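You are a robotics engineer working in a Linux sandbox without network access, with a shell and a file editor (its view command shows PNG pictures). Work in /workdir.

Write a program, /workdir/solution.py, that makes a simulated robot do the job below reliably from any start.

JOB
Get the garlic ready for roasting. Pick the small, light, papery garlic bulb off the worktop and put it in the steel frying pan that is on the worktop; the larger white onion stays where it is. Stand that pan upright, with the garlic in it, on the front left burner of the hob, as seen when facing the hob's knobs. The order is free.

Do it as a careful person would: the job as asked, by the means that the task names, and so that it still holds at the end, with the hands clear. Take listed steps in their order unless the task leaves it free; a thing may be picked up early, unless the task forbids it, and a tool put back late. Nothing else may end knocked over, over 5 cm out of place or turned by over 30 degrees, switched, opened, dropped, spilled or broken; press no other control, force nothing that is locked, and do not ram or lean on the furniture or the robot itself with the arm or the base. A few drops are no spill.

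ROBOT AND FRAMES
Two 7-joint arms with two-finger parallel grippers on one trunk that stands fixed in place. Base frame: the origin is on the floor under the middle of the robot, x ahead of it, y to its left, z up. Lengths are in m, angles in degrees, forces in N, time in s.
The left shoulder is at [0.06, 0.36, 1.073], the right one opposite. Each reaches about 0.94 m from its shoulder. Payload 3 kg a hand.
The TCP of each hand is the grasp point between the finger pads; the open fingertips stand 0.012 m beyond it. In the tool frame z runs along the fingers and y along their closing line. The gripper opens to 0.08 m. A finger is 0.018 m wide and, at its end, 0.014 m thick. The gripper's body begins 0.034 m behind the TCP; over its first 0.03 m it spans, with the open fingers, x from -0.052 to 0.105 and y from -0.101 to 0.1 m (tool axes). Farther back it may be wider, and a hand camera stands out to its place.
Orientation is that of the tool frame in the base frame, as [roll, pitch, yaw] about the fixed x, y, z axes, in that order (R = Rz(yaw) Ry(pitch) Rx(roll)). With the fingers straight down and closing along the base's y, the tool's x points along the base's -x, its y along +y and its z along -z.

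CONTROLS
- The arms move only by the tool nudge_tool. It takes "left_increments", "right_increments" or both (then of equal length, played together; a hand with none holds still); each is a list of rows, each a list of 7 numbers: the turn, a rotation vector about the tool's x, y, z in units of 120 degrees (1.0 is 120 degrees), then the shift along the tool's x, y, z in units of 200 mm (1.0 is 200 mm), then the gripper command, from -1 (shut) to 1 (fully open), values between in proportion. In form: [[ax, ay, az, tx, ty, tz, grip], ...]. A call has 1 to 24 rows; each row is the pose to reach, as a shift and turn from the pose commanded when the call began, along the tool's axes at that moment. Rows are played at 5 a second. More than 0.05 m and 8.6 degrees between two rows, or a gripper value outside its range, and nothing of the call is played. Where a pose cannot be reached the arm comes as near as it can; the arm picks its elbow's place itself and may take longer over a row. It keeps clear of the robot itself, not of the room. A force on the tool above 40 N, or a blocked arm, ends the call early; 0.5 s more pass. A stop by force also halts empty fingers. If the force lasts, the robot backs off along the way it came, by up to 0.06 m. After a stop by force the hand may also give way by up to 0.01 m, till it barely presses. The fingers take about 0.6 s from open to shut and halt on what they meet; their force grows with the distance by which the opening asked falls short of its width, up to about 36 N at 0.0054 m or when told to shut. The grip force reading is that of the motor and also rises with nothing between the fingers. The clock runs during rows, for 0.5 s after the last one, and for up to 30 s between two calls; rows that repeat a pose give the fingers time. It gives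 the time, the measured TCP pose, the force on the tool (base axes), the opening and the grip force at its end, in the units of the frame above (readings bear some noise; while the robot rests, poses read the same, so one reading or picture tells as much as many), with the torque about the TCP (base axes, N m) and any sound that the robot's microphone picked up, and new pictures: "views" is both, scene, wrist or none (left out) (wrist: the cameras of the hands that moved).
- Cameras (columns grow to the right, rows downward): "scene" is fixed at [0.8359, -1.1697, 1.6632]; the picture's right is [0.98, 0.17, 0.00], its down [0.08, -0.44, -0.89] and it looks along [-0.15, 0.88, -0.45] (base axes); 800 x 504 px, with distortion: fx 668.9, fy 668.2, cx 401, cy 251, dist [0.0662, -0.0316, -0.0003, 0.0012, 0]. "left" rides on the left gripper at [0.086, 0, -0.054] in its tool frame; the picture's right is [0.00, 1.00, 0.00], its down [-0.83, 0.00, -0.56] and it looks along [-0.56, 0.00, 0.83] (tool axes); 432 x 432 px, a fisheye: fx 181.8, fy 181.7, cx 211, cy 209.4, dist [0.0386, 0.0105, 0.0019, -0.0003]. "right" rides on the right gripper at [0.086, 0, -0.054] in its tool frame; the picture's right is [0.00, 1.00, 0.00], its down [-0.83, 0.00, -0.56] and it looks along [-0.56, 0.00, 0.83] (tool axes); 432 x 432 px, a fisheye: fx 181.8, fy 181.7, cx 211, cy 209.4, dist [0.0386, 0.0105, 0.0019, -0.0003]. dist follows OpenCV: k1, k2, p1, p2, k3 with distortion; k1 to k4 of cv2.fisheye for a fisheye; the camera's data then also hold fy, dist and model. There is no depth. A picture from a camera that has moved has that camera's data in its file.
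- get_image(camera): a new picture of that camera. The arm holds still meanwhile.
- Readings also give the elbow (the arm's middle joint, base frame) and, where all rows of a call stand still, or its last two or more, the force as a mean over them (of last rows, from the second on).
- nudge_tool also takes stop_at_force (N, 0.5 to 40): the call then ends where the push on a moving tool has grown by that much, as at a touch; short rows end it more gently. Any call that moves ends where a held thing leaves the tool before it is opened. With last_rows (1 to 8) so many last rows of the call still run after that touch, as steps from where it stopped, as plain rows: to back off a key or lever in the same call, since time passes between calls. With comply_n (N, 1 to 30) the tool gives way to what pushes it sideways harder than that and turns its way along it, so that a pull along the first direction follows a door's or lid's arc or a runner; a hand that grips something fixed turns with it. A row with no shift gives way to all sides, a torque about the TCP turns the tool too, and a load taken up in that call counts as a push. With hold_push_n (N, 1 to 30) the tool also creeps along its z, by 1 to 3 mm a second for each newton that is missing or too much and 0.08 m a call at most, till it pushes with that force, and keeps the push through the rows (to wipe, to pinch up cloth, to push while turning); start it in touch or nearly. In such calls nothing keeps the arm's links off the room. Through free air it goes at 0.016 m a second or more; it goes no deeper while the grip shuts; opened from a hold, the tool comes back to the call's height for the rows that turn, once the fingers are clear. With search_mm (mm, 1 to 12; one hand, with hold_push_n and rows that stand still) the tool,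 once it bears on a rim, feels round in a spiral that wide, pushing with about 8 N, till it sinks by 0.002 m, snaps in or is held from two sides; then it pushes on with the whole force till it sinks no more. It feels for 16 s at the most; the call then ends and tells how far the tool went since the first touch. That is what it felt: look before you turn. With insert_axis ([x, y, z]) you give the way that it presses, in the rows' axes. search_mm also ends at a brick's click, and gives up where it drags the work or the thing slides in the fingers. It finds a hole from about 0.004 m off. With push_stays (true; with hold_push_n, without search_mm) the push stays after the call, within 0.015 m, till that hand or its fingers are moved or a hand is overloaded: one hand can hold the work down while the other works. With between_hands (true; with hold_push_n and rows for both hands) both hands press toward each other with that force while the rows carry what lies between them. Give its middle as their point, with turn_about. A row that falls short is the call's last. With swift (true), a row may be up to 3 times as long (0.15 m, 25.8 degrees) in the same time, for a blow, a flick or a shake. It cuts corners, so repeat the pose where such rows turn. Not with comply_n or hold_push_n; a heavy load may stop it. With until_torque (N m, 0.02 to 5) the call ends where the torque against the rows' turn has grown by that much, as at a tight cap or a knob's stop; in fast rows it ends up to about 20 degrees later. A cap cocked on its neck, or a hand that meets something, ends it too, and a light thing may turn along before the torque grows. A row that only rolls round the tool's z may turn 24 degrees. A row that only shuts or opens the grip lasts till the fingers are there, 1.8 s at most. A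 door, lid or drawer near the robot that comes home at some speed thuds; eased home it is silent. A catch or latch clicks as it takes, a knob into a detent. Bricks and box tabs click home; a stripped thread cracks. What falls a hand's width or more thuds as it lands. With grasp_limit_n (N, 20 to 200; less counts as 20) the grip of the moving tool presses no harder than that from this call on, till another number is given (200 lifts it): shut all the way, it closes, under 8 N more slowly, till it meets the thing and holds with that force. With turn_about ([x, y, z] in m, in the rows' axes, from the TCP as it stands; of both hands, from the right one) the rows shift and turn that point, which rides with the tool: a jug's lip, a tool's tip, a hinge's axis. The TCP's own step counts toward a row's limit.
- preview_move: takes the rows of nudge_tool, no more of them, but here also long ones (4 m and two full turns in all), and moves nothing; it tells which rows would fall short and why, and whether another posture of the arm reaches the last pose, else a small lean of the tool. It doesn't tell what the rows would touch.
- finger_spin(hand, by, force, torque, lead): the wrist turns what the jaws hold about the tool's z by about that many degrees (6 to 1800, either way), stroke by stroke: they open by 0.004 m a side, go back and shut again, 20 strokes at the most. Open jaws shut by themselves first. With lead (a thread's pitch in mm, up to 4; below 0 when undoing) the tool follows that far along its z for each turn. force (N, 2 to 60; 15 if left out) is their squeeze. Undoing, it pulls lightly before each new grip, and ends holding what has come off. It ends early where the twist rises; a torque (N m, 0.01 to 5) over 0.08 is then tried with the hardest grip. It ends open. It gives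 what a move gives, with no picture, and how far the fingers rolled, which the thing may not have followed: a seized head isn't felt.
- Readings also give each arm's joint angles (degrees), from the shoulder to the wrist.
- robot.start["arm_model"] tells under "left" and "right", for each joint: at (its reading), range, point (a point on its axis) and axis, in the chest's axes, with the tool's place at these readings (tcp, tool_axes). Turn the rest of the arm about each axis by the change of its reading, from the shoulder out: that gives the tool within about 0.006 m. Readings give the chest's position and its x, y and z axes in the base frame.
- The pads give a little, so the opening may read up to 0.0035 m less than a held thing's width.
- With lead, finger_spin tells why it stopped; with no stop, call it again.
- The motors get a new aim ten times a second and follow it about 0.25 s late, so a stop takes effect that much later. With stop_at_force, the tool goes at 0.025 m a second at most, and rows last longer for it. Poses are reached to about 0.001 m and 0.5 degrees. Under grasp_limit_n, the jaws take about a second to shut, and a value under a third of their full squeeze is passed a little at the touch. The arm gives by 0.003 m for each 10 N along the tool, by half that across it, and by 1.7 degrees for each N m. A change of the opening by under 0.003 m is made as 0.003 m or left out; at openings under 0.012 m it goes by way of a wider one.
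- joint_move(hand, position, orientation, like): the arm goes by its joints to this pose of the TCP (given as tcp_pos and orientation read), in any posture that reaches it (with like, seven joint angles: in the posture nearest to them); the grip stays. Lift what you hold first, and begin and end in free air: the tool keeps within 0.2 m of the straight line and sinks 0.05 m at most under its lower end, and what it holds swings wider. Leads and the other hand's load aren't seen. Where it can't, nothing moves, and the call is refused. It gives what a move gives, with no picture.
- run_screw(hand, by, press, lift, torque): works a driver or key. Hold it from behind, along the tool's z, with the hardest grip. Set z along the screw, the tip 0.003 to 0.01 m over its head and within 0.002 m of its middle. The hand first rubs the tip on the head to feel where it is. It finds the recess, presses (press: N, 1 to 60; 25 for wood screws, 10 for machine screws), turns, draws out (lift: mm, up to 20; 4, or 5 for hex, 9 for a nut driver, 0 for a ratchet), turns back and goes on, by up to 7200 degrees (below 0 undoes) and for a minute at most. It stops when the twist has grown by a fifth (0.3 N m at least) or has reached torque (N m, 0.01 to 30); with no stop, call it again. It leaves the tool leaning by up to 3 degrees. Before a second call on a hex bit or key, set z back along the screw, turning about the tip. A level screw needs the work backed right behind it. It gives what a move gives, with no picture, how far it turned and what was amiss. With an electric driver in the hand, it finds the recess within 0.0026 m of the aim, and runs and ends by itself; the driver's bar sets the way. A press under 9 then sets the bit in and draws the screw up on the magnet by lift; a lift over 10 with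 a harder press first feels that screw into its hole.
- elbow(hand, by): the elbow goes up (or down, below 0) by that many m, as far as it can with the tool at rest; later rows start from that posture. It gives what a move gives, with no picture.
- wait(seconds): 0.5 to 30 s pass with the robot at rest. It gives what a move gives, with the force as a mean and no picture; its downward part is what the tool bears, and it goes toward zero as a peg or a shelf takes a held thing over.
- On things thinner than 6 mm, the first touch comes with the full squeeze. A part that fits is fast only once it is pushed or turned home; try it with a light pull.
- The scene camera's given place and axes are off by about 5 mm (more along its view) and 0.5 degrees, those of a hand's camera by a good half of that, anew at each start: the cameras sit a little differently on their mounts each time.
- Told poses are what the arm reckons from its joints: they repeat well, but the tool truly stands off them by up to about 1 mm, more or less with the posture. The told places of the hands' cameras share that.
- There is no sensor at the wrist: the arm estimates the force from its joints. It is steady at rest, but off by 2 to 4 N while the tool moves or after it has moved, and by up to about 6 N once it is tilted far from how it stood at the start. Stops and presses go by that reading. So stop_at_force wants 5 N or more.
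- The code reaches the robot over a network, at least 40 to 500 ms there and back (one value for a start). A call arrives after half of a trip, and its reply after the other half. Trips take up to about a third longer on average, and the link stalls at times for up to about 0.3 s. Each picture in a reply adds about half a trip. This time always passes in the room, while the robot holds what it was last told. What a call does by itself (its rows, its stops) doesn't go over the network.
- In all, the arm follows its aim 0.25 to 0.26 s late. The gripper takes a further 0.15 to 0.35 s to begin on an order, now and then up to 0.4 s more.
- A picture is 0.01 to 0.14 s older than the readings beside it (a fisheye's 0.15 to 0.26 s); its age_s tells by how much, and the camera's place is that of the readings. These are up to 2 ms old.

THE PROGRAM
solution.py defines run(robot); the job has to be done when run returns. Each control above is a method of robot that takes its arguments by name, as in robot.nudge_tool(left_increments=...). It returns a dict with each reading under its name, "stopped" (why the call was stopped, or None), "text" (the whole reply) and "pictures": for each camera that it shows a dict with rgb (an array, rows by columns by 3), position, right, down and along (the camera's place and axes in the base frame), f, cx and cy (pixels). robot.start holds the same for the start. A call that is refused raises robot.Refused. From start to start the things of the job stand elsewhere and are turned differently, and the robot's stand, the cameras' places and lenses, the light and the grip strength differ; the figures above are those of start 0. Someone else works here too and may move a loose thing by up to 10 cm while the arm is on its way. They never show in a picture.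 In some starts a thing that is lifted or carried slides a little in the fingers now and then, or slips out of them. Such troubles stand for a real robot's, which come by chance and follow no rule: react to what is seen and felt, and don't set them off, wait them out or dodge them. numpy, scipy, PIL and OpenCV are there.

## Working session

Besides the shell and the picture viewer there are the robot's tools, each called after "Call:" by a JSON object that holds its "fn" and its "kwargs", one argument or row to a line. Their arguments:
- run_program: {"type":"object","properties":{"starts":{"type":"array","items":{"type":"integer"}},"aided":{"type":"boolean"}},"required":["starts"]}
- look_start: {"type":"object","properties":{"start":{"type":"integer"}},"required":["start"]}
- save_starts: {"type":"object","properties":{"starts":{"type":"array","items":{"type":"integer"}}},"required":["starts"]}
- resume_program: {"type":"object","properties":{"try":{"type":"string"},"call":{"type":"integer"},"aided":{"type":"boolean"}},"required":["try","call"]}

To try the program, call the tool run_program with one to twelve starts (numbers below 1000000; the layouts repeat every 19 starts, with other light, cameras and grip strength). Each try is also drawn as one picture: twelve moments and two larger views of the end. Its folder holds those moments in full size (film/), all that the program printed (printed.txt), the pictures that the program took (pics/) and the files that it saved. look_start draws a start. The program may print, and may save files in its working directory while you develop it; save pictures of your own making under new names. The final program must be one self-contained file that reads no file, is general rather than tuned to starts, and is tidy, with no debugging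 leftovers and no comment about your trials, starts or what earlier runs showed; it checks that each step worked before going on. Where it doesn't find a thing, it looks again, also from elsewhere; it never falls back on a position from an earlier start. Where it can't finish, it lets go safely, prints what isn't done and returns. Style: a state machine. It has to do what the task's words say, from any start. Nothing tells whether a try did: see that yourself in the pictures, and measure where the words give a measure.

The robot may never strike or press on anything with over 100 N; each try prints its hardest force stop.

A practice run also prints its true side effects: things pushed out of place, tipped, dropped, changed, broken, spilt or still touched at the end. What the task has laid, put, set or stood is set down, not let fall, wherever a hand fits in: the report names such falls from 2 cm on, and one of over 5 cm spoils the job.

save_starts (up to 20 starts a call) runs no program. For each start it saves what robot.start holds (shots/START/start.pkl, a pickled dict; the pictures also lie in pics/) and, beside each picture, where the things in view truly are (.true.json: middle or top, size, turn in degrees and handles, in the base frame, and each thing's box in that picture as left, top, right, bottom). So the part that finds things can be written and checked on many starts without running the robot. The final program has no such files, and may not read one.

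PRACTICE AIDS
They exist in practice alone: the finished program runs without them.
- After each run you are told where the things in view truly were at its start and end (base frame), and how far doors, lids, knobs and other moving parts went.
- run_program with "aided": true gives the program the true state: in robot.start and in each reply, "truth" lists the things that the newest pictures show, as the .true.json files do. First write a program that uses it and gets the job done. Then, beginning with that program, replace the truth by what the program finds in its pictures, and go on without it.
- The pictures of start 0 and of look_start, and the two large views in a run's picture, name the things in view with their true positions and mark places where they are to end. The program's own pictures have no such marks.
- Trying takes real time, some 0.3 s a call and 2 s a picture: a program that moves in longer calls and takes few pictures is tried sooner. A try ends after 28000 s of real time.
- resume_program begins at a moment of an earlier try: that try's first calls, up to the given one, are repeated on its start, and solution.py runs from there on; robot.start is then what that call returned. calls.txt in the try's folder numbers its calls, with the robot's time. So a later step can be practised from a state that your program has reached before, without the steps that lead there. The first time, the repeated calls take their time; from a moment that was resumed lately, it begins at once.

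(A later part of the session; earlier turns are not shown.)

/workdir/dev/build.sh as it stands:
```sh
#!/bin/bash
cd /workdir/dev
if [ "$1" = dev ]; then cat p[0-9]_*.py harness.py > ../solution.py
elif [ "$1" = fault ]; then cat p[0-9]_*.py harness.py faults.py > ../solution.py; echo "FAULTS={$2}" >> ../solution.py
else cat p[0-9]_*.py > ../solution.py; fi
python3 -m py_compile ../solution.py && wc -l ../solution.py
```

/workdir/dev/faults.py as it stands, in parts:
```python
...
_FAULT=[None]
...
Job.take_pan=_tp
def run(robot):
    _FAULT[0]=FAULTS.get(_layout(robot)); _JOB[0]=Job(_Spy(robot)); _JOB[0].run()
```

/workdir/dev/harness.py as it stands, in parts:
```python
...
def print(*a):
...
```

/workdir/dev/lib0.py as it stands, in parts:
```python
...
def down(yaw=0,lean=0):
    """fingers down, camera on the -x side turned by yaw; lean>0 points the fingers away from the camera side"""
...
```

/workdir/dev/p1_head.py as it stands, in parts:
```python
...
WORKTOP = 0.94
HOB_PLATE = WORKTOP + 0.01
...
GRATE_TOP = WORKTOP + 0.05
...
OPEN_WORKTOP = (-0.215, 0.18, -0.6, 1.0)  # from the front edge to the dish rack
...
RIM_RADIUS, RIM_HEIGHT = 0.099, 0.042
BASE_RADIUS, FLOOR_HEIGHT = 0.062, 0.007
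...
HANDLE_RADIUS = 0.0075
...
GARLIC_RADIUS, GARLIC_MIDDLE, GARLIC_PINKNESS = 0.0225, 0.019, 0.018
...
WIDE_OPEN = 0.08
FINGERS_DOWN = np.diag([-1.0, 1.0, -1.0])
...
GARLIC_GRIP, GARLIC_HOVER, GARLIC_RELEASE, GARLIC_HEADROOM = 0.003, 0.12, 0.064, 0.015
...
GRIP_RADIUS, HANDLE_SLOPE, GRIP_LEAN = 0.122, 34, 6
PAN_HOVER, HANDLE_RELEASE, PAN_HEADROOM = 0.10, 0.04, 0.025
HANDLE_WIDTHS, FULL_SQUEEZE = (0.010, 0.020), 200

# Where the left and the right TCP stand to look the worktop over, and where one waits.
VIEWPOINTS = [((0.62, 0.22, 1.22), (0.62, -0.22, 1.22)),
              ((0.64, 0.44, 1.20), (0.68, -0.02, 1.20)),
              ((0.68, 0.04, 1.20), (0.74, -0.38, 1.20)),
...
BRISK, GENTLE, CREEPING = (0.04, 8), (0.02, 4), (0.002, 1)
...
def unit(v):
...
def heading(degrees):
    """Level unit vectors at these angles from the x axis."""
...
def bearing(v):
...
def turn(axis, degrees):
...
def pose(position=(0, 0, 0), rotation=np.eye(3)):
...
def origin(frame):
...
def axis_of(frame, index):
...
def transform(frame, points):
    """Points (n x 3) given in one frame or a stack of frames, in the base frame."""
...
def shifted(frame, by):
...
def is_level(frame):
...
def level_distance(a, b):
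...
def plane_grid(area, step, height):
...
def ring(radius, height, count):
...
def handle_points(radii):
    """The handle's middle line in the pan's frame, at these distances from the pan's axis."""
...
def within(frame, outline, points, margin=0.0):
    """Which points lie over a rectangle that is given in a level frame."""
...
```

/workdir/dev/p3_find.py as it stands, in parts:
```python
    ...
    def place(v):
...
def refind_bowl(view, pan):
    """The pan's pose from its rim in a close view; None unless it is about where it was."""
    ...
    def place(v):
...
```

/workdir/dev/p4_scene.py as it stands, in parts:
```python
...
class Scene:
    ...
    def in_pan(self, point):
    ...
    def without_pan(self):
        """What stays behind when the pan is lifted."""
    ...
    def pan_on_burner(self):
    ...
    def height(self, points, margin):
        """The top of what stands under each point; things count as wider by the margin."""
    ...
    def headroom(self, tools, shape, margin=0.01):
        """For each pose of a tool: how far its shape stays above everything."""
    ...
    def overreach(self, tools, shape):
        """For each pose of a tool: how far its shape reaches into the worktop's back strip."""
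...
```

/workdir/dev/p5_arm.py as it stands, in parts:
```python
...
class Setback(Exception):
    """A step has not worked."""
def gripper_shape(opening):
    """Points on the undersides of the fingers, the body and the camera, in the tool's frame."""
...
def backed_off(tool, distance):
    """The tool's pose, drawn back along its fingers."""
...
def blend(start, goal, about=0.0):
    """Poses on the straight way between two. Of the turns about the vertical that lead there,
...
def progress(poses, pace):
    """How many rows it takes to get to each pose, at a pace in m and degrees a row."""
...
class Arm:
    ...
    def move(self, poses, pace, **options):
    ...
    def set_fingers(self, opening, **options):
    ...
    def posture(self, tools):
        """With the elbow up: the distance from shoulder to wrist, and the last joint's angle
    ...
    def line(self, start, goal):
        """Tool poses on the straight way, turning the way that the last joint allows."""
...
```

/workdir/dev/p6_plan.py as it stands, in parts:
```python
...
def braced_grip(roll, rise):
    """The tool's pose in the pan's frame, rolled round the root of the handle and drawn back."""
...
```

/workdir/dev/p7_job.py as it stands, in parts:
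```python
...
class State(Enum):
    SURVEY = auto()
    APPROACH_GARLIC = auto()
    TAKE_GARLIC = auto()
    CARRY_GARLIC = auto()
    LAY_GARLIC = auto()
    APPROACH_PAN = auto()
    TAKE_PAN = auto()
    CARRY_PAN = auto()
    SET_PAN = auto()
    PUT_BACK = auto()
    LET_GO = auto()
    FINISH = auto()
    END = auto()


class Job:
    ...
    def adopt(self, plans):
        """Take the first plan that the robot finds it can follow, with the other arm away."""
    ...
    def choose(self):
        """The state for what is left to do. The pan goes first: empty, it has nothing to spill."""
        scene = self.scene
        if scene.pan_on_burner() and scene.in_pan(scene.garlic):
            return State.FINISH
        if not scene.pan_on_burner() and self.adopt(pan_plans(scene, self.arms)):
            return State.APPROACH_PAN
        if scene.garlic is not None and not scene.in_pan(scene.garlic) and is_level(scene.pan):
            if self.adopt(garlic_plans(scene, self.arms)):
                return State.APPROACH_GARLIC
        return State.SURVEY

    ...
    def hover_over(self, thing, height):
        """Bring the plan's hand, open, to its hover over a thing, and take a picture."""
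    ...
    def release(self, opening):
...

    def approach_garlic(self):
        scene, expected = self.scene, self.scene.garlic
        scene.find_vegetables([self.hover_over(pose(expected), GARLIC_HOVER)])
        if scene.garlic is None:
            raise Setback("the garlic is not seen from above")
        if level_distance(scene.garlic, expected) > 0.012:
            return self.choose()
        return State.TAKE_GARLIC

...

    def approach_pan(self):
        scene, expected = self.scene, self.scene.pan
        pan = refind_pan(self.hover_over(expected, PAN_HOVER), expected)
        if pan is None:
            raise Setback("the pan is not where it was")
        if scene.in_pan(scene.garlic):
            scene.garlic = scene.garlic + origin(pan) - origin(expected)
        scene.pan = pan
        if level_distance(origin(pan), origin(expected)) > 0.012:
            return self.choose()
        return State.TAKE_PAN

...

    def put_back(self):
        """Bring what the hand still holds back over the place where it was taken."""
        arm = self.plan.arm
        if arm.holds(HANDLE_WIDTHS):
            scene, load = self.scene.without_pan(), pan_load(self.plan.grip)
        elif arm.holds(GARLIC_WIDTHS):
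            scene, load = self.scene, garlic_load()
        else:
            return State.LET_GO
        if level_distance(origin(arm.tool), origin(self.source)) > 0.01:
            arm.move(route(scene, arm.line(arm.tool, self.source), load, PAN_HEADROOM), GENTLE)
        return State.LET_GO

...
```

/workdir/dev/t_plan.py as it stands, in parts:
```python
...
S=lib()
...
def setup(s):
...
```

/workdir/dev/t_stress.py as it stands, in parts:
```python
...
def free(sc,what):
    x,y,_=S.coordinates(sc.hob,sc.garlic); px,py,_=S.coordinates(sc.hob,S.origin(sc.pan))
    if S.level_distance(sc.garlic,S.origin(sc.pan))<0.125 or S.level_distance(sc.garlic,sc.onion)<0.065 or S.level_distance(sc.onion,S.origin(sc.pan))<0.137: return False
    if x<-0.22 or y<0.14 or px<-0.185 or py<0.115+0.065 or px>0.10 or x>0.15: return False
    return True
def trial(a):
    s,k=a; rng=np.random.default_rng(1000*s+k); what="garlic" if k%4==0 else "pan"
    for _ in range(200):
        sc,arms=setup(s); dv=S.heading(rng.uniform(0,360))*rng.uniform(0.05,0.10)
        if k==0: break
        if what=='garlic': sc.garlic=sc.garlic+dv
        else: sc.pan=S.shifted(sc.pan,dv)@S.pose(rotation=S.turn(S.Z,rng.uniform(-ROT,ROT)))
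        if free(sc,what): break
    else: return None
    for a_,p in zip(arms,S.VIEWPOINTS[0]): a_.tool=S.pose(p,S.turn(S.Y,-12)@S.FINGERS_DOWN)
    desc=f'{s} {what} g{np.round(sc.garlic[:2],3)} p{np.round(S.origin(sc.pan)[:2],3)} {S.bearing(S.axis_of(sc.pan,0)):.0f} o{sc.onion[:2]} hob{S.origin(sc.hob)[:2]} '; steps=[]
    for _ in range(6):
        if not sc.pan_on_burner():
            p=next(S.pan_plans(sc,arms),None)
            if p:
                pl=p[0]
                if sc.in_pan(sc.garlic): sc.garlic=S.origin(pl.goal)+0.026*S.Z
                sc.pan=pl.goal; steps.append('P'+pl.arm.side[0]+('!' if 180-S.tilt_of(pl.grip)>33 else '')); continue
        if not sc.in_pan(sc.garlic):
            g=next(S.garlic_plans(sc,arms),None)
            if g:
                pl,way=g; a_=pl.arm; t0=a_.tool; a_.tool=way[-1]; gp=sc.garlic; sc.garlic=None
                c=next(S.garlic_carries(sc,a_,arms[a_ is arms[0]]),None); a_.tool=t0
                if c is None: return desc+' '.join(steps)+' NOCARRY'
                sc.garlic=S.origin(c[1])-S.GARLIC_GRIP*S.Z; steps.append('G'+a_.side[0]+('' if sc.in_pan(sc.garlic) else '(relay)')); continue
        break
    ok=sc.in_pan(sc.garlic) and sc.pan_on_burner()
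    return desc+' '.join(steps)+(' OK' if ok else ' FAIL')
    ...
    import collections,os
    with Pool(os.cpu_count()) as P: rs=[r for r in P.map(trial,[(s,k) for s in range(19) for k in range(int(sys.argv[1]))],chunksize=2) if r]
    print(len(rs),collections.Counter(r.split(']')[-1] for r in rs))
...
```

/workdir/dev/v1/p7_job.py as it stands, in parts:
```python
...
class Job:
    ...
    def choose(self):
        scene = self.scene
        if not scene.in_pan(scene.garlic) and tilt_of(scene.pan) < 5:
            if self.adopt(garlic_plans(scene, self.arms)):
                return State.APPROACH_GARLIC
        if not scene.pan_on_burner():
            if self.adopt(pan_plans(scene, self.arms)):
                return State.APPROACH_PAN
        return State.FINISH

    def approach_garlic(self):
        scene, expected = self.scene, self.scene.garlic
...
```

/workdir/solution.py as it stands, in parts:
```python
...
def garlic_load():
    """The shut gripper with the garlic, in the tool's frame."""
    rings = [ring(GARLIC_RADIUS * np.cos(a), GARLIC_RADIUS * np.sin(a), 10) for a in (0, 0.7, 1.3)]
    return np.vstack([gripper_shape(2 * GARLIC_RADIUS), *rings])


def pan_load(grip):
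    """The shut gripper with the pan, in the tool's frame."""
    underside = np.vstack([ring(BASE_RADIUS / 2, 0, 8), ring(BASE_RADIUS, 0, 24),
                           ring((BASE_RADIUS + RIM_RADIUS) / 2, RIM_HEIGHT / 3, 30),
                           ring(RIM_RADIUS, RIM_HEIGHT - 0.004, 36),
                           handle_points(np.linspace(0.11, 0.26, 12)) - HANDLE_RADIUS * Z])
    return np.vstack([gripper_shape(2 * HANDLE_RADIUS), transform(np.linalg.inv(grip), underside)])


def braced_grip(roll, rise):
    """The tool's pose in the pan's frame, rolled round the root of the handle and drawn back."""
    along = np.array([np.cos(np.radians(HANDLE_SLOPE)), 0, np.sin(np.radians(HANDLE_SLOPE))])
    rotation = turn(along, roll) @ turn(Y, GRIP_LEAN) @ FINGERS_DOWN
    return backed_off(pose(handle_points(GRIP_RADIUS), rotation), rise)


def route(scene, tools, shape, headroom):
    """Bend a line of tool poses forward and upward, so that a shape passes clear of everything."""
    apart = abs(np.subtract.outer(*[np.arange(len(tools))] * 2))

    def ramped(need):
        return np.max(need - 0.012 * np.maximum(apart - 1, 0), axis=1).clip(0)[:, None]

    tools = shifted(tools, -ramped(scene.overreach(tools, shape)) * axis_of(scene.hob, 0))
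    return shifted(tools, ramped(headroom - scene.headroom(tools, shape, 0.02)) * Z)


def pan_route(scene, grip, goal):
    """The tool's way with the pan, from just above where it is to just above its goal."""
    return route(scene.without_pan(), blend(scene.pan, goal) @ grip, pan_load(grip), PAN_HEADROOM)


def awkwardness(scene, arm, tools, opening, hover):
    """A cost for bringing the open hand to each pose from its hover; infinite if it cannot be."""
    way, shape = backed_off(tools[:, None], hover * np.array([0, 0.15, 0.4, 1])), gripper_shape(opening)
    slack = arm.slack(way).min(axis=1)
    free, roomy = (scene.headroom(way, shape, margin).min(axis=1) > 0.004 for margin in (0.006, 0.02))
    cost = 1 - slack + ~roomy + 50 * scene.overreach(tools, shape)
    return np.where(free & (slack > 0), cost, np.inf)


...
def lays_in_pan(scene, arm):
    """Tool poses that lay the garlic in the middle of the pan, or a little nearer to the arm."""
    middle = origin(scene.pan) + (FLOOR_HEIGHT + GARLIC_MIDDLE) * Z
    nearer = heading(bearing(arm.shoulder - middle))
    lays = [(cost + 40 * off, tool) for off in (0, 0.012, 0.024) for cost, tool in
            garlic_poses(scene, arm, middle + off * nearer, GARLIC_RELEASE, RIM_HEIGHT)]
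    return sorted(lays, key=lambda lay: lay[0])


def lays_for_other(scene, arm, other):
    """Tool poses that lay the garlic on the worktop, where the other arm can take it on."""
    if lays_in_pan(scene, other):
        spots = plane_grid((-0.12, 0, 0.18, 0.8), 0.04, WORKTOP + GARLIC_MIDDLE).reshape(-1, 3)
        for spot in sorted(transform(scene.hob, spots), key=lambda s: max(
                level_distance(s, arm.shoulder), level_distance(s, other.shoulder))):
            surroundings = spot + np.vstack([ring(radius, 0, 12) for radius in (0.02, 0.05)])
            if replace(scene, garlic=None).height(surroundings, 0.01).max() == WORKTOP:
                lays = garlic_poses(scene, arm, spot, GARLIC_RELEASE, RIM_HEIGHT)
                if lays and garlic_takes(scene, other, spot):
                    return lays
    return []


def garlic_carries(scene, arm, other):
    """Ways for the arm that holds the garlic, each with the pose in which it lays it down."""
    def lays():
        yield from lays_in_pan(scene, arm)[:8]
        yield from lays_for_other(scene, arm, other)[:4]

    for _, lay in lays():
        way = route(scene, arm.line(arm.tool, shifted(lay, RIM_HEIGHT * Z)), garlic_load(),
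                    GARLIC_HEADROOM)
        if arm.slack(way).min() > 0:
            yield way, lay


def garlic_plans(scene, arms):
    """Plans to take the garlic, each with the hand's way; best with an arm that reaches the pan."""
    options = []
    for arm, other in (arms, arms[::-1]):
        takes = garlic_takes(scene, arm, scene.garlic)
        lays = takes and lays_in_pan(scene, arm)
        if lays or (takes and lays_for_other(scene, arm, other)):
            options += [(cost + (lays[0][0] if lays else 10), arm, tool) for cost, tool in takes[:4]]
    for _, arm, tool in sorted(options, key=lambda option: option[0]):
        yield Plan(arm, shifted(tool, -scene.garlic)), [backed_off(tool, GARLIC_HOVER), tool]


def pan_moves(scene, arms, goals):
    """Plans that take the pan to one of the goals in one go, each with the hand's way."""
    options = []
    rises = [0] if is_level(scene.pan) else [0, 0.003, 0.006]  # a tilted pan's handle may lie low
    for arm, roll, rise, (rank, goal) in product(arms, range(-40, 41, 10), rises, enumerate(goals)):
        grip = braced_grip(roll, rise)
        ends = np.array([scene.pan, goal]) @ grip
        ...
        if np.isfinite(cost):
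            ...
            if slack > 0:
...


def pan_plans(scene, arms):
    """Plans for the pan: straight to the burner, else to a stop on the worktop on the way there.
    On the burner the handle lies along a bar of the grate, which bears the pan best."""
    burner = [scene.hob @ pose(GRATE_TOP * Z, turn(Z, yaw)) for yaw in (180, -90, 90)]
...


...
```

View /workdir/runs/013_start4/film.png

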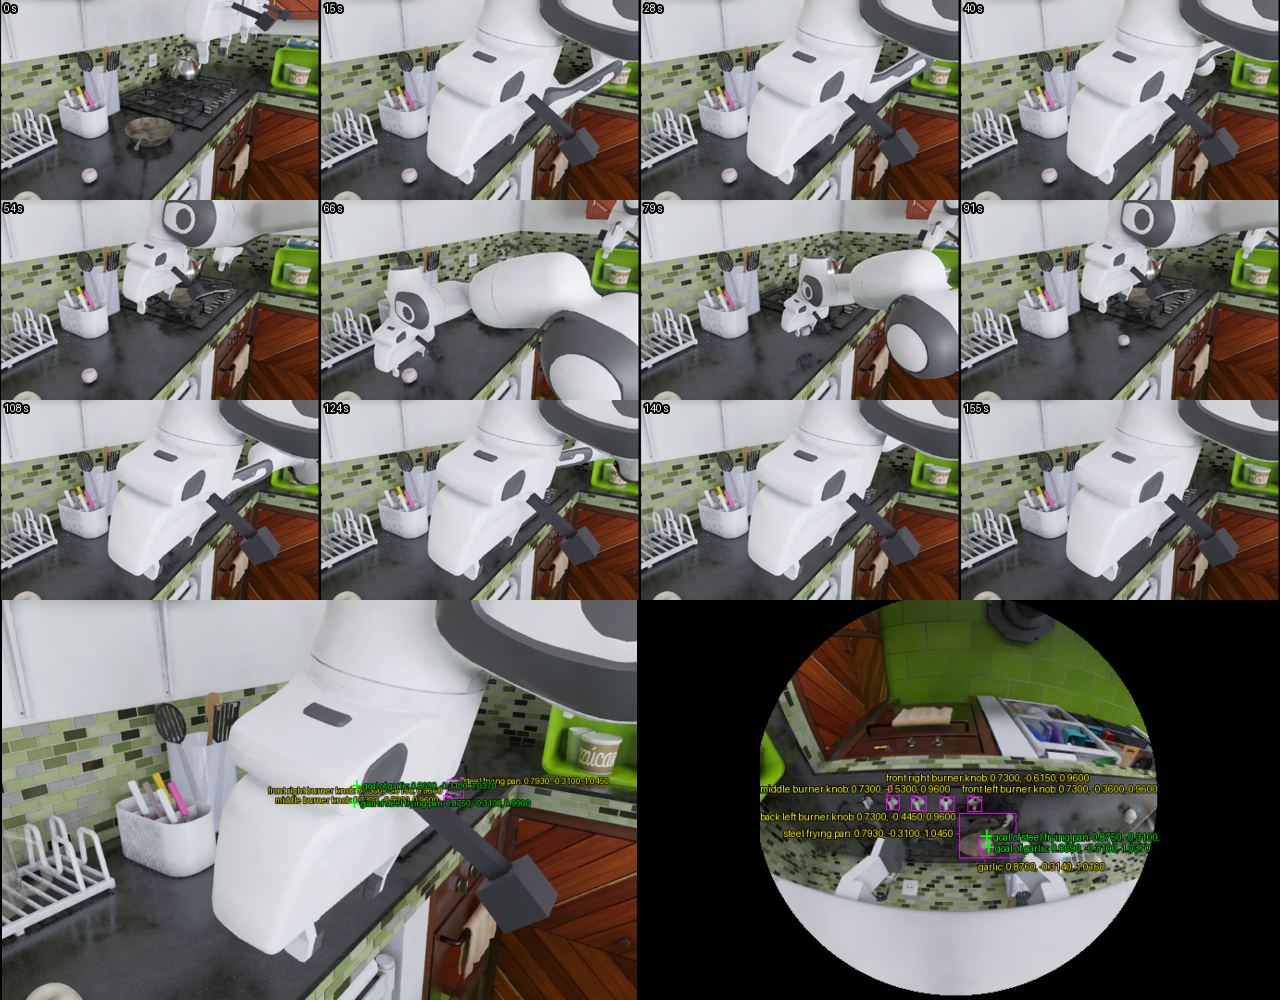

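```bash
cd /workdir/dev; sed -i 's/what="garlic" if k%4==0 else "pan"/what="pan"/; s/rng.uniform(0.05,0.10)/rng.uniform(0.07,0.10)/; s/px>0.10 or/px>0.05 or/' t_stress.py; time OMP_NUM_THREADS=1 python3 t_stress.py 25 15
```

```text
475 Counter({' Pr Gl(relay) Gr OK': 317, ' Pr Gr OK': 120, ' Pl Pr Gl(relay) Gr OK': 25, ' Gl FAIL': 6, '  FAIL': 4, ' Gr FAIL': 3})
4 pan g[0.82  0.282] p[0.91  0.009] 114 o[0.839 0.451] hob[ 0.875 -0.31 ]  FAIL
4 pan g[0.82  0.282] p[0.891 0.019] 108 o[0.839 0.451] hob[ 0.875 -0.31 ]  FAIL
4 pan g[0.82  0.282] p[ 0.9  -0.07] 109 o[0.839 0.451] hob[ 0.875 -0.31 ]  FAIL
4 pan g[0.82  0.282] p[0.882 0.058] 119 o[0.839 0.451] hob[ 0.875 -0.31 ]  FAIL
5 pan g[0.739 0.481] p[0.797 0.199] 121 o[0.795 0.598] hob[ 0.825 -0.26 ] Gl FAIL
5 pan g[0.739 0.481] p[0.859 0.148] 124 o[0.795 0.598] hob[ 0.825 -0.26 ] Gl FAIL
5 pan g[0.739 0.481] p[0.847 0.071] 122 o[0.795 0.598] hob[ 0.825 -0.26 ] Gl FAIL
5 pan g[0.739 0.481] p[0.856 0.069] 120 o[0.795 0.598] hob[ 0.825 -0.26 ] Gl FAIL
13 pan g[0.67  0.137] p[ 0.687 -0.117] -12 o[0.736 0.356] hob[ 0.775 -0.36 ] Gr FAIL
13 pan g[0.67  0.137] p[ 0.691 -0.025] -6 o[0.736 0.356] hob[ 0.775 -0.36 ] Gl FAIL
13 pan g[0.67  0.137] p[ 0.69  -0.058] -8 o[0.736 0.356] hob[ 0.775 -0.36 ] Gl FAIL
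13 pan g[0.67  0.137] p[ 0.648 -0.158] -32 o[0.736 0.356] hob[ 0.775 -0.36 ] Gr FAIL
13 pan g[0.67  0.137] p[ 0.702 -0.093] -14 o[0.736 0.356] hob[ 0.775 -0.36 ] Gr FAIL
real	7m35.250s
user	12m0.267s
sys	2m57.783s
```

```bash
cd /workdir/dev; cat > t_case.py <<'EOF'
from t_plan import *
C=[(4,.91,.009,114),(4,.891,.019,108),(4,.9,-.07,109),(4,.882,.058,119),(5,.797,.199,121),(5,.859,.148,124),(5,.847,.071,122),(13,.687,-.117,-12),(13,.691,-.025,-6),(13,.648,-.158,-32),(13,.702,-.093,-14)]
if __name__=='__main__':
  for s,x,y,yaw in C:
    sc,arms=setup(s); sc.pan=S.pose([x,y,.94],S.turn(S.Z,yaw)); print(s,x,y,yaw)
    for a in arms:
        out=''
        for roll in (-40,-20,0,20,40):
            g=sc.pan@S.braced_grip(roll,0); st,tw=a.posture(g); h=sc.without_pan().headroom(g,S.gripper_shape(.04),.006)
            out+=f' [{st:.3f} {tw:4.0f} h{h:.3f}]'
        print('   ',a.side[0],out)
EOF
python3 t_case.py
```

```text
4 0.91 0.009 114
    l  [0.657  155 h0.026] [0.699  165 h0.033] [0.744  175 h0.042] [0.784 -173 h0.033] [0.815 -159 h0.026]
    r  [0.763    7 h0.026] [0.804   24 h0.033] [0.858   38 h0.042] [0.918   50 h0.033] [0.975   65 h0.026]
4 0.891 0.019 108
    l  [0.643  147 h0.026] [0.687  157 h0.033] [0.735  168 h0.042] [0.781 -179 h0.033] [0.817 -165 h0.026]
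    r  [0.771   -0 h0.026] [0.810   17 h0.033] [0.862   31 h0.042] [0.921   43 h0.033] [0.980   57 h0.026]
4 0.9 -0.07 109
    l  [0.681  155 h0.026] [0.723  164 h0.033] [0.768  175 h0.042] [0.809 -173 h0.033] [0.839 -159 h0.026]
    r  [0.727    6 h0.026] [0.769   23 h0.033] [0.822   37 h0.042] [0.882   50 h0.033] [0.940   64 h0.026]
4 0.882 0.058 119
    l  [0.611  159 h0.026] [0.652  167 h0.033] [0.695  178 h0.042] [0.734 -170 h0.033] [0.763 -156 h0.026]
    r  [0.754    9 h0.026] [0.796   25 h0.033] [0.850   39 h0.042] [0.910   52 h0.033] [0.967   66 h0.026]
5 0.797 0.199 121
    l  [0.497  150 h0.026] [0.541  159 h0.033] [0.589  170 h0.042] [0.634 -178 h0.033] [0.669 -164 h0.026]
    r  [0.782    0 h0.026] [0.821   17 h0.033] [0.873   31 h0.042] [0.932   44 h0.033] [0.991   57 h0.026]
5 0.859 0.148 124
    l  [0.563  158 h0.026] [0.604  167 h0.033] [0.648  177 h0.042] [0.688 -171 h0.033] [0.717 -157 h0.026]
    r  [0.780    9 h0.026] [0.821   25 h0.033] [0.875   39 h0.042] [0.935   52 h0.033] [0.992   66 h0.026]
5 0.847 0.071 122
    l  [0.572  162 h0.026] [0.612  171 h0.033] [0.654 -179 h0.042] [0.690 -167 h0.033] [0.716 -154 h0.026]
    r  [0.726   10 h0.026] [0.768   26 h0.033] [0.823   40 h0.042] [0.882   53 h0.033] [0.939   67 h0.026]
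13 0.687 -0.117 -12
    l  [0.826   40 h0.026] [0.828   54 h0.033] [0.843   67 h0.035] [0.871   79 h0.006] [0.909   89 h-0.021]
    r  [0.798  -95 h0.026] [0.756  -85 h0.033] [0.722  -73 h0.035] [0.700  -59 h0.006] [0.693  -45 h-0.021]
13 0.691 -0.025 -6
    l  [0.778   39 h0.026] [0.780   53 h0.033] [0.795   67 h0.042] [0.823   79 h0.033] [0.861   89 h0.026]
    r  [0.840  -96 h0.026] [0.797  -86 h0.033] [0.762  -74 h0.042] [0.740  -60 h0.033] [0.732  -45 h0.026]
13 0.648 -0.158 -32
    l  [0.859   28 h0.013] [0.847   40 h-0.002] [0.849   53 h-0.008] [0.864   65 h-0.017] [0.890   76 h-0.024]
    r  [0.744 -111 h0.013] [0.693 -100 h-0.002] [0.647  -88 h-0.008] [0.613  -74 h-0.017] [0.593  -57 h-0.024]
13 0.702 -0.093 -14
    l  [0.834   37 h0.026] [0.833   50 h0.033] [0.845   63 h0.042] [0.869   75 h0.033] [0.904   86 h0.026]
    r  [0.821  -99 h0.026] [0.776  -88 h0.033] [0.740  -76 h0.042] [0.716  -62 h0.033] [0.706  -47 h0.026]
```

```bash
cd /workdir/dev; cat > p6_plan.py <<'EOF'


# ---------------------------------------------------------------------------- planning

@dataclass
class Plan:
    """Which arm takes a thing, its tool's pose in the thing's frame, and where it is to go."""
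    arm: Arm
    grip: np.ndarray
    goal: np.ndarray = None


def garlic_load():
    """The shut gripper with the garlic, in the tool's frame."""
    rings = [ring(GARLIC_RADIUS * np.cos(a), GARLIC_RADIUS * np.sin(a), 10) for a in (0, 0.7, 1.3)]
    return np.vstack([gripper_shape(2 * GARLIC_RADIUS), *rings])


def pan_shape():
    """Points on the underside of the pan, in its frame."""
    return np.vstack([ring(BASE_RADIUS / 2, 0, 8), ring(BASE_RADIUS, 0, 24),
                      ring((BASE_RADIUS + RIM_RADIUS) / 2, RIM_HEIGHT / 3, 30),
                      ring(RIM_RADIUS, RIM_HEIGHT - 0.004, 36),
                      handle_points(np.linspace(0.11, 0.26, 12)) - HANDLE_RADIUS * Z])


def pan_load(grip):
    """The shut gripper with the pan, in the tool's frame."""
    return np.vstack([gripper_shape(2 * HANDLE_RADIUS),
                      transform(np.linalg.inv(grip), pan_shape())])


def braced_grip(roll, rise):
    """The tool's pose in the pan's frame, rolled round the root of the handle and drawn back."""
    along = turn(Y, -HANDLE_SLOPE) @ X
    rotation = turn(along, roll) @ turn(Y, GRIP_LEAN) @ FINGERS_DOWN
    return backed_off(pose(handle_points(GRIP_RADIUS), rotation), rise)


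def route(scene, tools, shape, headroom):
    """Bend a line of tool poses forward and upward, so that a shape passes clear of everything."""
    apart = abs(np.subtract.outer(*[np.arange(len(tools))] * 2))

    def ramped(need):
        return np.max(need - 0.012 * np.maximum(apart - 1, 0), axis=1).clip(0)[:, None]

    tools = shifted(tools, -ramped(scene.overreach(tools, shape)) * axis_of(scene.hob, 0))
    return shifted(tools, ramped(headroom - scene.headroom(tools, shape, 0.02)) * Z)


def pan_route(scene, grip, goal):
    """The tool's way with the pan, from just above where it is to just above its goal."""
    return route(scene.without_pan(), blend(scene.pan, goal) @ grip, pan_load(grip), PAN_HEADROOM)


def awkwardness(scene, arm, tools, opening, hover):
    """A cost for bringing the open hand to each pose from its hover; infinite if it cannot be."""
    way, shape = backed_off(tools[:, None], [0, 0.15 * hover, 0.4 * hover, hover]), gripper_shape(opening)
    slack = arm.slack(way).min(axis=1)
    free, roomy = (scene.headroom(way, shape, margin).min(axis=1) > 0.004
                   for margin in (0.006, 0.02))
    cost = 1 - slack + ~roomy + 50 * scene.overreach(tools, shape)
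    return np.where(free & (slack > 0), cost, np.inf)


def reaches(scene, arm, point, opening, hover):
    """Tool poses with the fingers round a point, each with its cost, the best first."""
    leans, yaws = (a.ravel() for a in np.meshgrid(np.arange(-35, 36, 5), np.arange(0, 360, 15)))
    tools = pose(point + GARLIC_GRIP * Z,
                 turn(Z, bearing(point - arm.shoulder) + yaws) @ turn(Y, leans) @ FINGERS_DOWN)
    costs = (awkwardness(replace(scene, garlic=None), arm, tools, opening, hover) + abs(leans) / 25
             + abs(arm.posture(tools)[1] - arm.posture(arm.tool)[1]) / 240)
    return [(costs[i], tools[i]) for i in np.argsort(costs) if np.isfinite(costs[i])]


def garlic_takes(scene, arm, point):
    return reaches(scene, arm, point, WIDE_OPEN, GARLIC_HOVER)


def lays_in_pan(scene, arm):
    """Tool poses that lay the garlic in the middle of the pan, or a little nearer to the arm."""
    middle = origin(scene.pan) + (FLOOR_HEIGHT + GARLIC_MIDDLE) * Z
    nearer = heading(bearing(arm.shoulder - middle))
    lays = [(cost + 40 * off, tool) for off in (0, 0.012, 0.024) for cost, tool in
            reaches(scene, arm, middle + off * nearer, GARLIC_RELEASE, RIM_HEIGHT)]
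    return sorted(lays, key=lambda lay: lay[0])


def lays_for_other(scene, arm, other):
    """Tool poses that lay the garlic on the worktop, where the other arm can take it on."""
    if lays_in_pan(scene, other):
        spots = plane_grid((-0.12, 0, 0.18, 0.8), 0.04, WORKTOP + GARLIC_MIDDLE).reshape(-1, 3)
        for spot in sorted(transform(scene.hob, spots), key=lambda s: max(
                level_distance(s, arm.shoulder), level_distance(s, other.shoulder))):
            surroundings = spot + np.vstack([ring(radius, 0, 12) for radius in (0.02, 0.05)])
            if replace(scene, garlic=None).height(surroundings, 0.01).max() == WORKTOP:
                lays = reaches(scene, arm, spot, GARLIC_RELEASE, RIM_HEIGHT)
                if lays and garlic_takes(scene, other, spot):
                    return lays
    return []


def garlic_carries(scene, arm, other):
    """Ways for the arm that holds the garlic, each with the pose in which it lays it down."""
    def lays():
        yield from lays_in_pan(scene, arm)[:8]
        yield from lays_for_other(scene, arm, other)[:4]

    for _, lay in lays():
        way = route(scene, arm.line(arm.tool, shifted(lay, RIM_HEIGHT * Z)), garlic_load(),
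                    GARLIC_HEADROOM)
        if arm.slack(way).min() > 0:
            yield way, lay


def garlic_plans(scene, arms):
    """Plans to take the garlic, each with the hand's way; best with an arm that reaches the pan."""
    options = []
    for arm, other in (arms, arms[::-1]):
        takes = garlic_takes(scene, arm, scene.garlic)
        lays = takes and lays_in_pan(scene, arm)
        if lays or (takes and lays_for_other(scene, arm, other)):
            onward = lays[0][0] if lays else 10
            options += [(cost + onward, arm, tool) for cost, tool in takes[:4]]
    for _, arm, tool in sorted(options, key=lambda option: option[0]):
        yield Plan(arm, shifted(tool, -scene.garlic)), [backed_off(tool, GARLIC_HOVER), tool]


def pan_moves(scene, arms, goals):
    """Plans that take the pan to one of the goals in one go, each with the hand's way."""
    rises = [0] if is_level(scene.pan) else [0, 0.003, 0.006]  # a tilted pan's handle may lie low
    shapes = np.array(list(product(range(-40, 41, 10), rises)))
    grips = np.array([braced_grip(*shape) for shape in shapes])

    def costs_at(arm, pan):
        return awkwardness(scene.without_pan(), arm, pan @ grips, HANDLE_RELEASE, PAN_HOVER)

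    options = []
    for arm in arms:
        taking = costs_at(arm, scene.pan) + abs(shapes) @ [1 / 20, 200]
        for rank, goal in enumerate(goals if np.isfinite(taking).any() else []):
            costs = taking + costs_at(arm, goal) + rank / 2
            for cost, grip in zip(costs[np.isfinite(costs)], grips[np.isfinite(costs)]):
                grasp = scene.pan @ grip
                way = [backed_off(grasp, PAN_HOVER), grasp, *pan_route(scene, grip, goal), goal @ grip]
                slack = arm.slack(np.array(way)).min()
                if slack > 0:
                    options.append((cost - slack, Plan(arm, grip, goal), way))
    return [option[1:] for option in sorted(options, key=lambda option: option[0])]


def moves_to_burner(scene, arms):
    """On the burner the handle lies along a bar of the grate, which bears the pan best."""
    goals = [scene.hob @ pose(GRATE_TOP * Z, turn(Z, yaw)) for yaw in (180, -90, 90)]
    return pan_moves(scene, arms, goals)


def is_good_stop(scene, arms, stop):
    """Whether the pan stands free at a pose on the worktop, and can go to the burner from there."""
    rest = scene.without_pan()
    return (within(scene.hob, OPEN_WORKTOP, origin(stop), -0.06)
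            and rest.headroom(stop, pan_shape(), 0.02) > -0.001
            and rest.overreach(stop, pan_shape()) == 0
            and bool(moves_to_burner(replace(rest, pan=stop), arms)))


def pan_plans(scene, arms):
    """Plans for the pan: straight to the burner, else to a stop on the worktop on the way there."""
    yield from moves_to_burner(scene, arms)[:6]
    for left, forward, yaw in product(np.arange(0.25, 0.56, 0.06), (0.05, 0.11),
                                      (180, -140, 140, 90)):
        stop = scene.hob @ pose([-forward, left, WORKTOP], turn(Z, yaw))
        if progress(np.array([scene.pan, stop]), (0.05, 20))[-1] > 1:
            moves = pan_moves(scene, arms, [stop])
            if moves and is_good_stop(scene, arms, stop):
                yield from moves[:2]


def pan_pulls(scene, arms):
    """Plans that slide the pan along the worktop, with shut fingers inside its wall, to where
    its handle can be taken. It turns least when the handle trails."""
    if not is_level(scene.pan) or scene.pan[2, 3] > HOB_PLATE:
        return
    for angle, distance in product((180, 150, -150, 120, -120, 90, -90), (0.06, 0.1)):
        along = scene.pan[:3, :3] @ heading(angle)
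        halfway, stop = (shifted(scene.pan, part * distance * along) for part in (0.5, 1))
        if (scene.without_pan().headroom(halfway, pan_shape(), 0) > -0.001
                and is_good_stop(scene, arms, stop)):
            inside = origin(scene.pan) + HOOK_RADIUS * along + HOOK_HEIGHT * Z
            for arm in arms:
                for _, hook in reaches(scene, arm, inside, 0, PAN_HOVER)[:2]:
                    end = shifted(hook, distance * along)
                    way = [backed_off(hook, PAN_HOVER), hook, end]
                    yield Plan(arm, np.linalg.inv(scene.pan) @ hook, stop), way
EOF
python3 - <<'EOF'
def sub(f,a,b):
    s=open(f).read(); assert s.count(a)==1,(f,a,s.count(a)); open(f,'w').write(s.replace(a,b))
sub('p1_head.py','''HANDLE_WIDTHS, FULL_SQUEEZE = (0.010, 0.020), 200
''','''HANDLE_WIDTHS, FULL_SQUEEZE = (0.010, 0.020), 200

# Pulling the pan: where the shut fingers stand inside its wall.
HOOK_RADIUS, HOOK_HEIGHT = 0.052, 0.03
''')
sub('p7_job.py','''        if not scene.pan_on_burner() and self.adopt(pan_plans(scene, self.arms)):
            return State.APPROACH_PAN
''','''        if not scene.pan_on_burner():
            if self.adopt(pan_plans(scene, self.arms)):
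                return State.APPROACH_PAN
            if self.adopt(pan_pulls(scene, self.arms)):
                return State.PULL_PAN
''')
sub('p7_job.py','''    def put_back(self):''','''    def pull_pan(self):
        """Slide a pan whose handle is out of reach to a better place."""
        arm, expected = self.plan.arm, self.scene.pan
        pan = refind_bowl(self.hover_over(expected, PAN_HOVER), expected)
        if pan is None:
            raise Setback("the pan is not where it was")
        pull = origin(self.plan.goal) - origin(expected)
        arm.set_fingers(0)
        arm.move(backed_off(pan @ self.plan.grip, [0.05, 0]), GENTLE, stop_at_force=8)
        arm.move([shifted(arm.tool, pull + 0.012 * unit(pull))], GENTLE, stop_at_force=15)
        self.release(0)
        return State.SURVEY

    def put_back(self):''')
s=open('p7_job.py').read()
# states in the order in which they happen
s=s.replace('''    APPROACH_GARLIC = auto()
    TAKE_GARLIC = auto()
    CARRY_GARLIC = auto()
    LAY_GARLIC = auto()
    APPROACH_PAN = auto()
    TAKE_PAN = auto()
    CARRY_PAN = auto()
    SET_PAN = auto()
''','''    APPROACH_PAN = auto()
    TAKE_PAN = auto()
    CARRY_PAN = auto()
    SET_PAN = auto()
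    PULL_PAN = auto()
    APPROACH_GARLIC = auto()
    TAKE_GARLIC = auto()
    CARRY_GARLIC = auto()
    LAY_GARLIC = auto()
''')
i=s.index('    def approach_garlic'); j=s.index('    def approach_pan'); k=s.index('    def put_back')
s=s[:i]+s[j:k]+s[i:j]+s[k:]
open('p7_job.py','w').write(s)
sub('t_stress.py','''        if not sc.in_pan(sc.garlic):''','''            p=next(S.pan_pulls(sc,arms),None)
            if p: sc.pan=p[0].goal; steps.append('pull'+p[0].arm.side[0]); continue
        if not sc.in_pan(sc.garlic):''')
sub('t_stress.py','for s in range(19) for k','for s in (eval(sys.argv[3]) if len(sys.argv)>3 else range(19)) for k')
sub('t_stress.py',"    ok=sc","    if len(sys.argv)>3 and 0: pass\n    ok=sc")
EOF
time OMP_NUM_THREADS=1 python3 t_stress.py 40 15 "[4,5,13,7,14]"
```

```text
200 Counter({' Pr Gl(relay) Gr OK': 120, ' Pl Pr Gl(relay) Gr OK': 36, ' Pr Gr OK': 31, ' pulll Pr Gr OK': 9, ' pullr Pr Gl(relay) Gr OK': 3, ' pulll Pr Gl(relay) Gr OK': 1})
real	3m6.853s
user	4m45.680s
sys	1m21.196s
```

```bash
cd /workdir/dev; python3 - <<'EOF'
def sub(f,a,b):
    s=open(f).read(); assert s.count(a)==1,(f,a,s.count(a)); open(f,'w').write(s.replace(a,b))
sub('p6_plan.py','''            for arm in arms:
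                for _, hook in reaches(scene, arm, inside, 0, PAN_HOVER)[:2]:
                    end = shifted(hook, distance * along)
                    way = [backed_off(hook, PAN_HOVER), hook, end]
                    yield Plan(arm, np.linalg.inv(scene.pan) @ hook, stop), way
''','''            options = [(cost, arm, hook) for arm in arms
                       for cost, hook in reaches(scene, arm, inside, 0, PAN_HOVER)[:3]]
            for _, arm, hook in sorted(options, key=lambda option: option[0]):
                end = shifted(hook, distance * along)
                if awkwardness(replace(scene, pan=stop), arm, end[None], 0, PAN_HOVER) < np.inf:
                    plan = Plan(arm, np.linalg.inv(scene.pan) @ hook, stop)
                    yield plan, [backed_off(hook, PAN_HOVER), hook, end]
''')
sub('faults.py','def run(robot):','''_pp0=pan_plans
def pan_plans(scene,arms):
    f=_FAULT[0]
    if f and f[0]=='pull':
        _FAULT[0]=(f[0],f[1]-1) if f[1]>1 else None; _b.print('FAULT',f); return iter([])
    return _pp0(scene,arms)
_bg0=braced_grip
def braced_grip(roll,rise):
    f=_FAULT[0]
    return _bg0(40*np.sign(roll+0.1) if f and f[0]=='roll' else roll,rise)
def run(robot):''')
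EOF
./build.sh fault "13:('pull',1),4:('pull',1),7:('pull',1),5:('roll',0),17:('roll',0),3:('pan',0.15),2:('pan',0.10),12:('pan',0.13)"
```

```text
1358 ../solution.py
```

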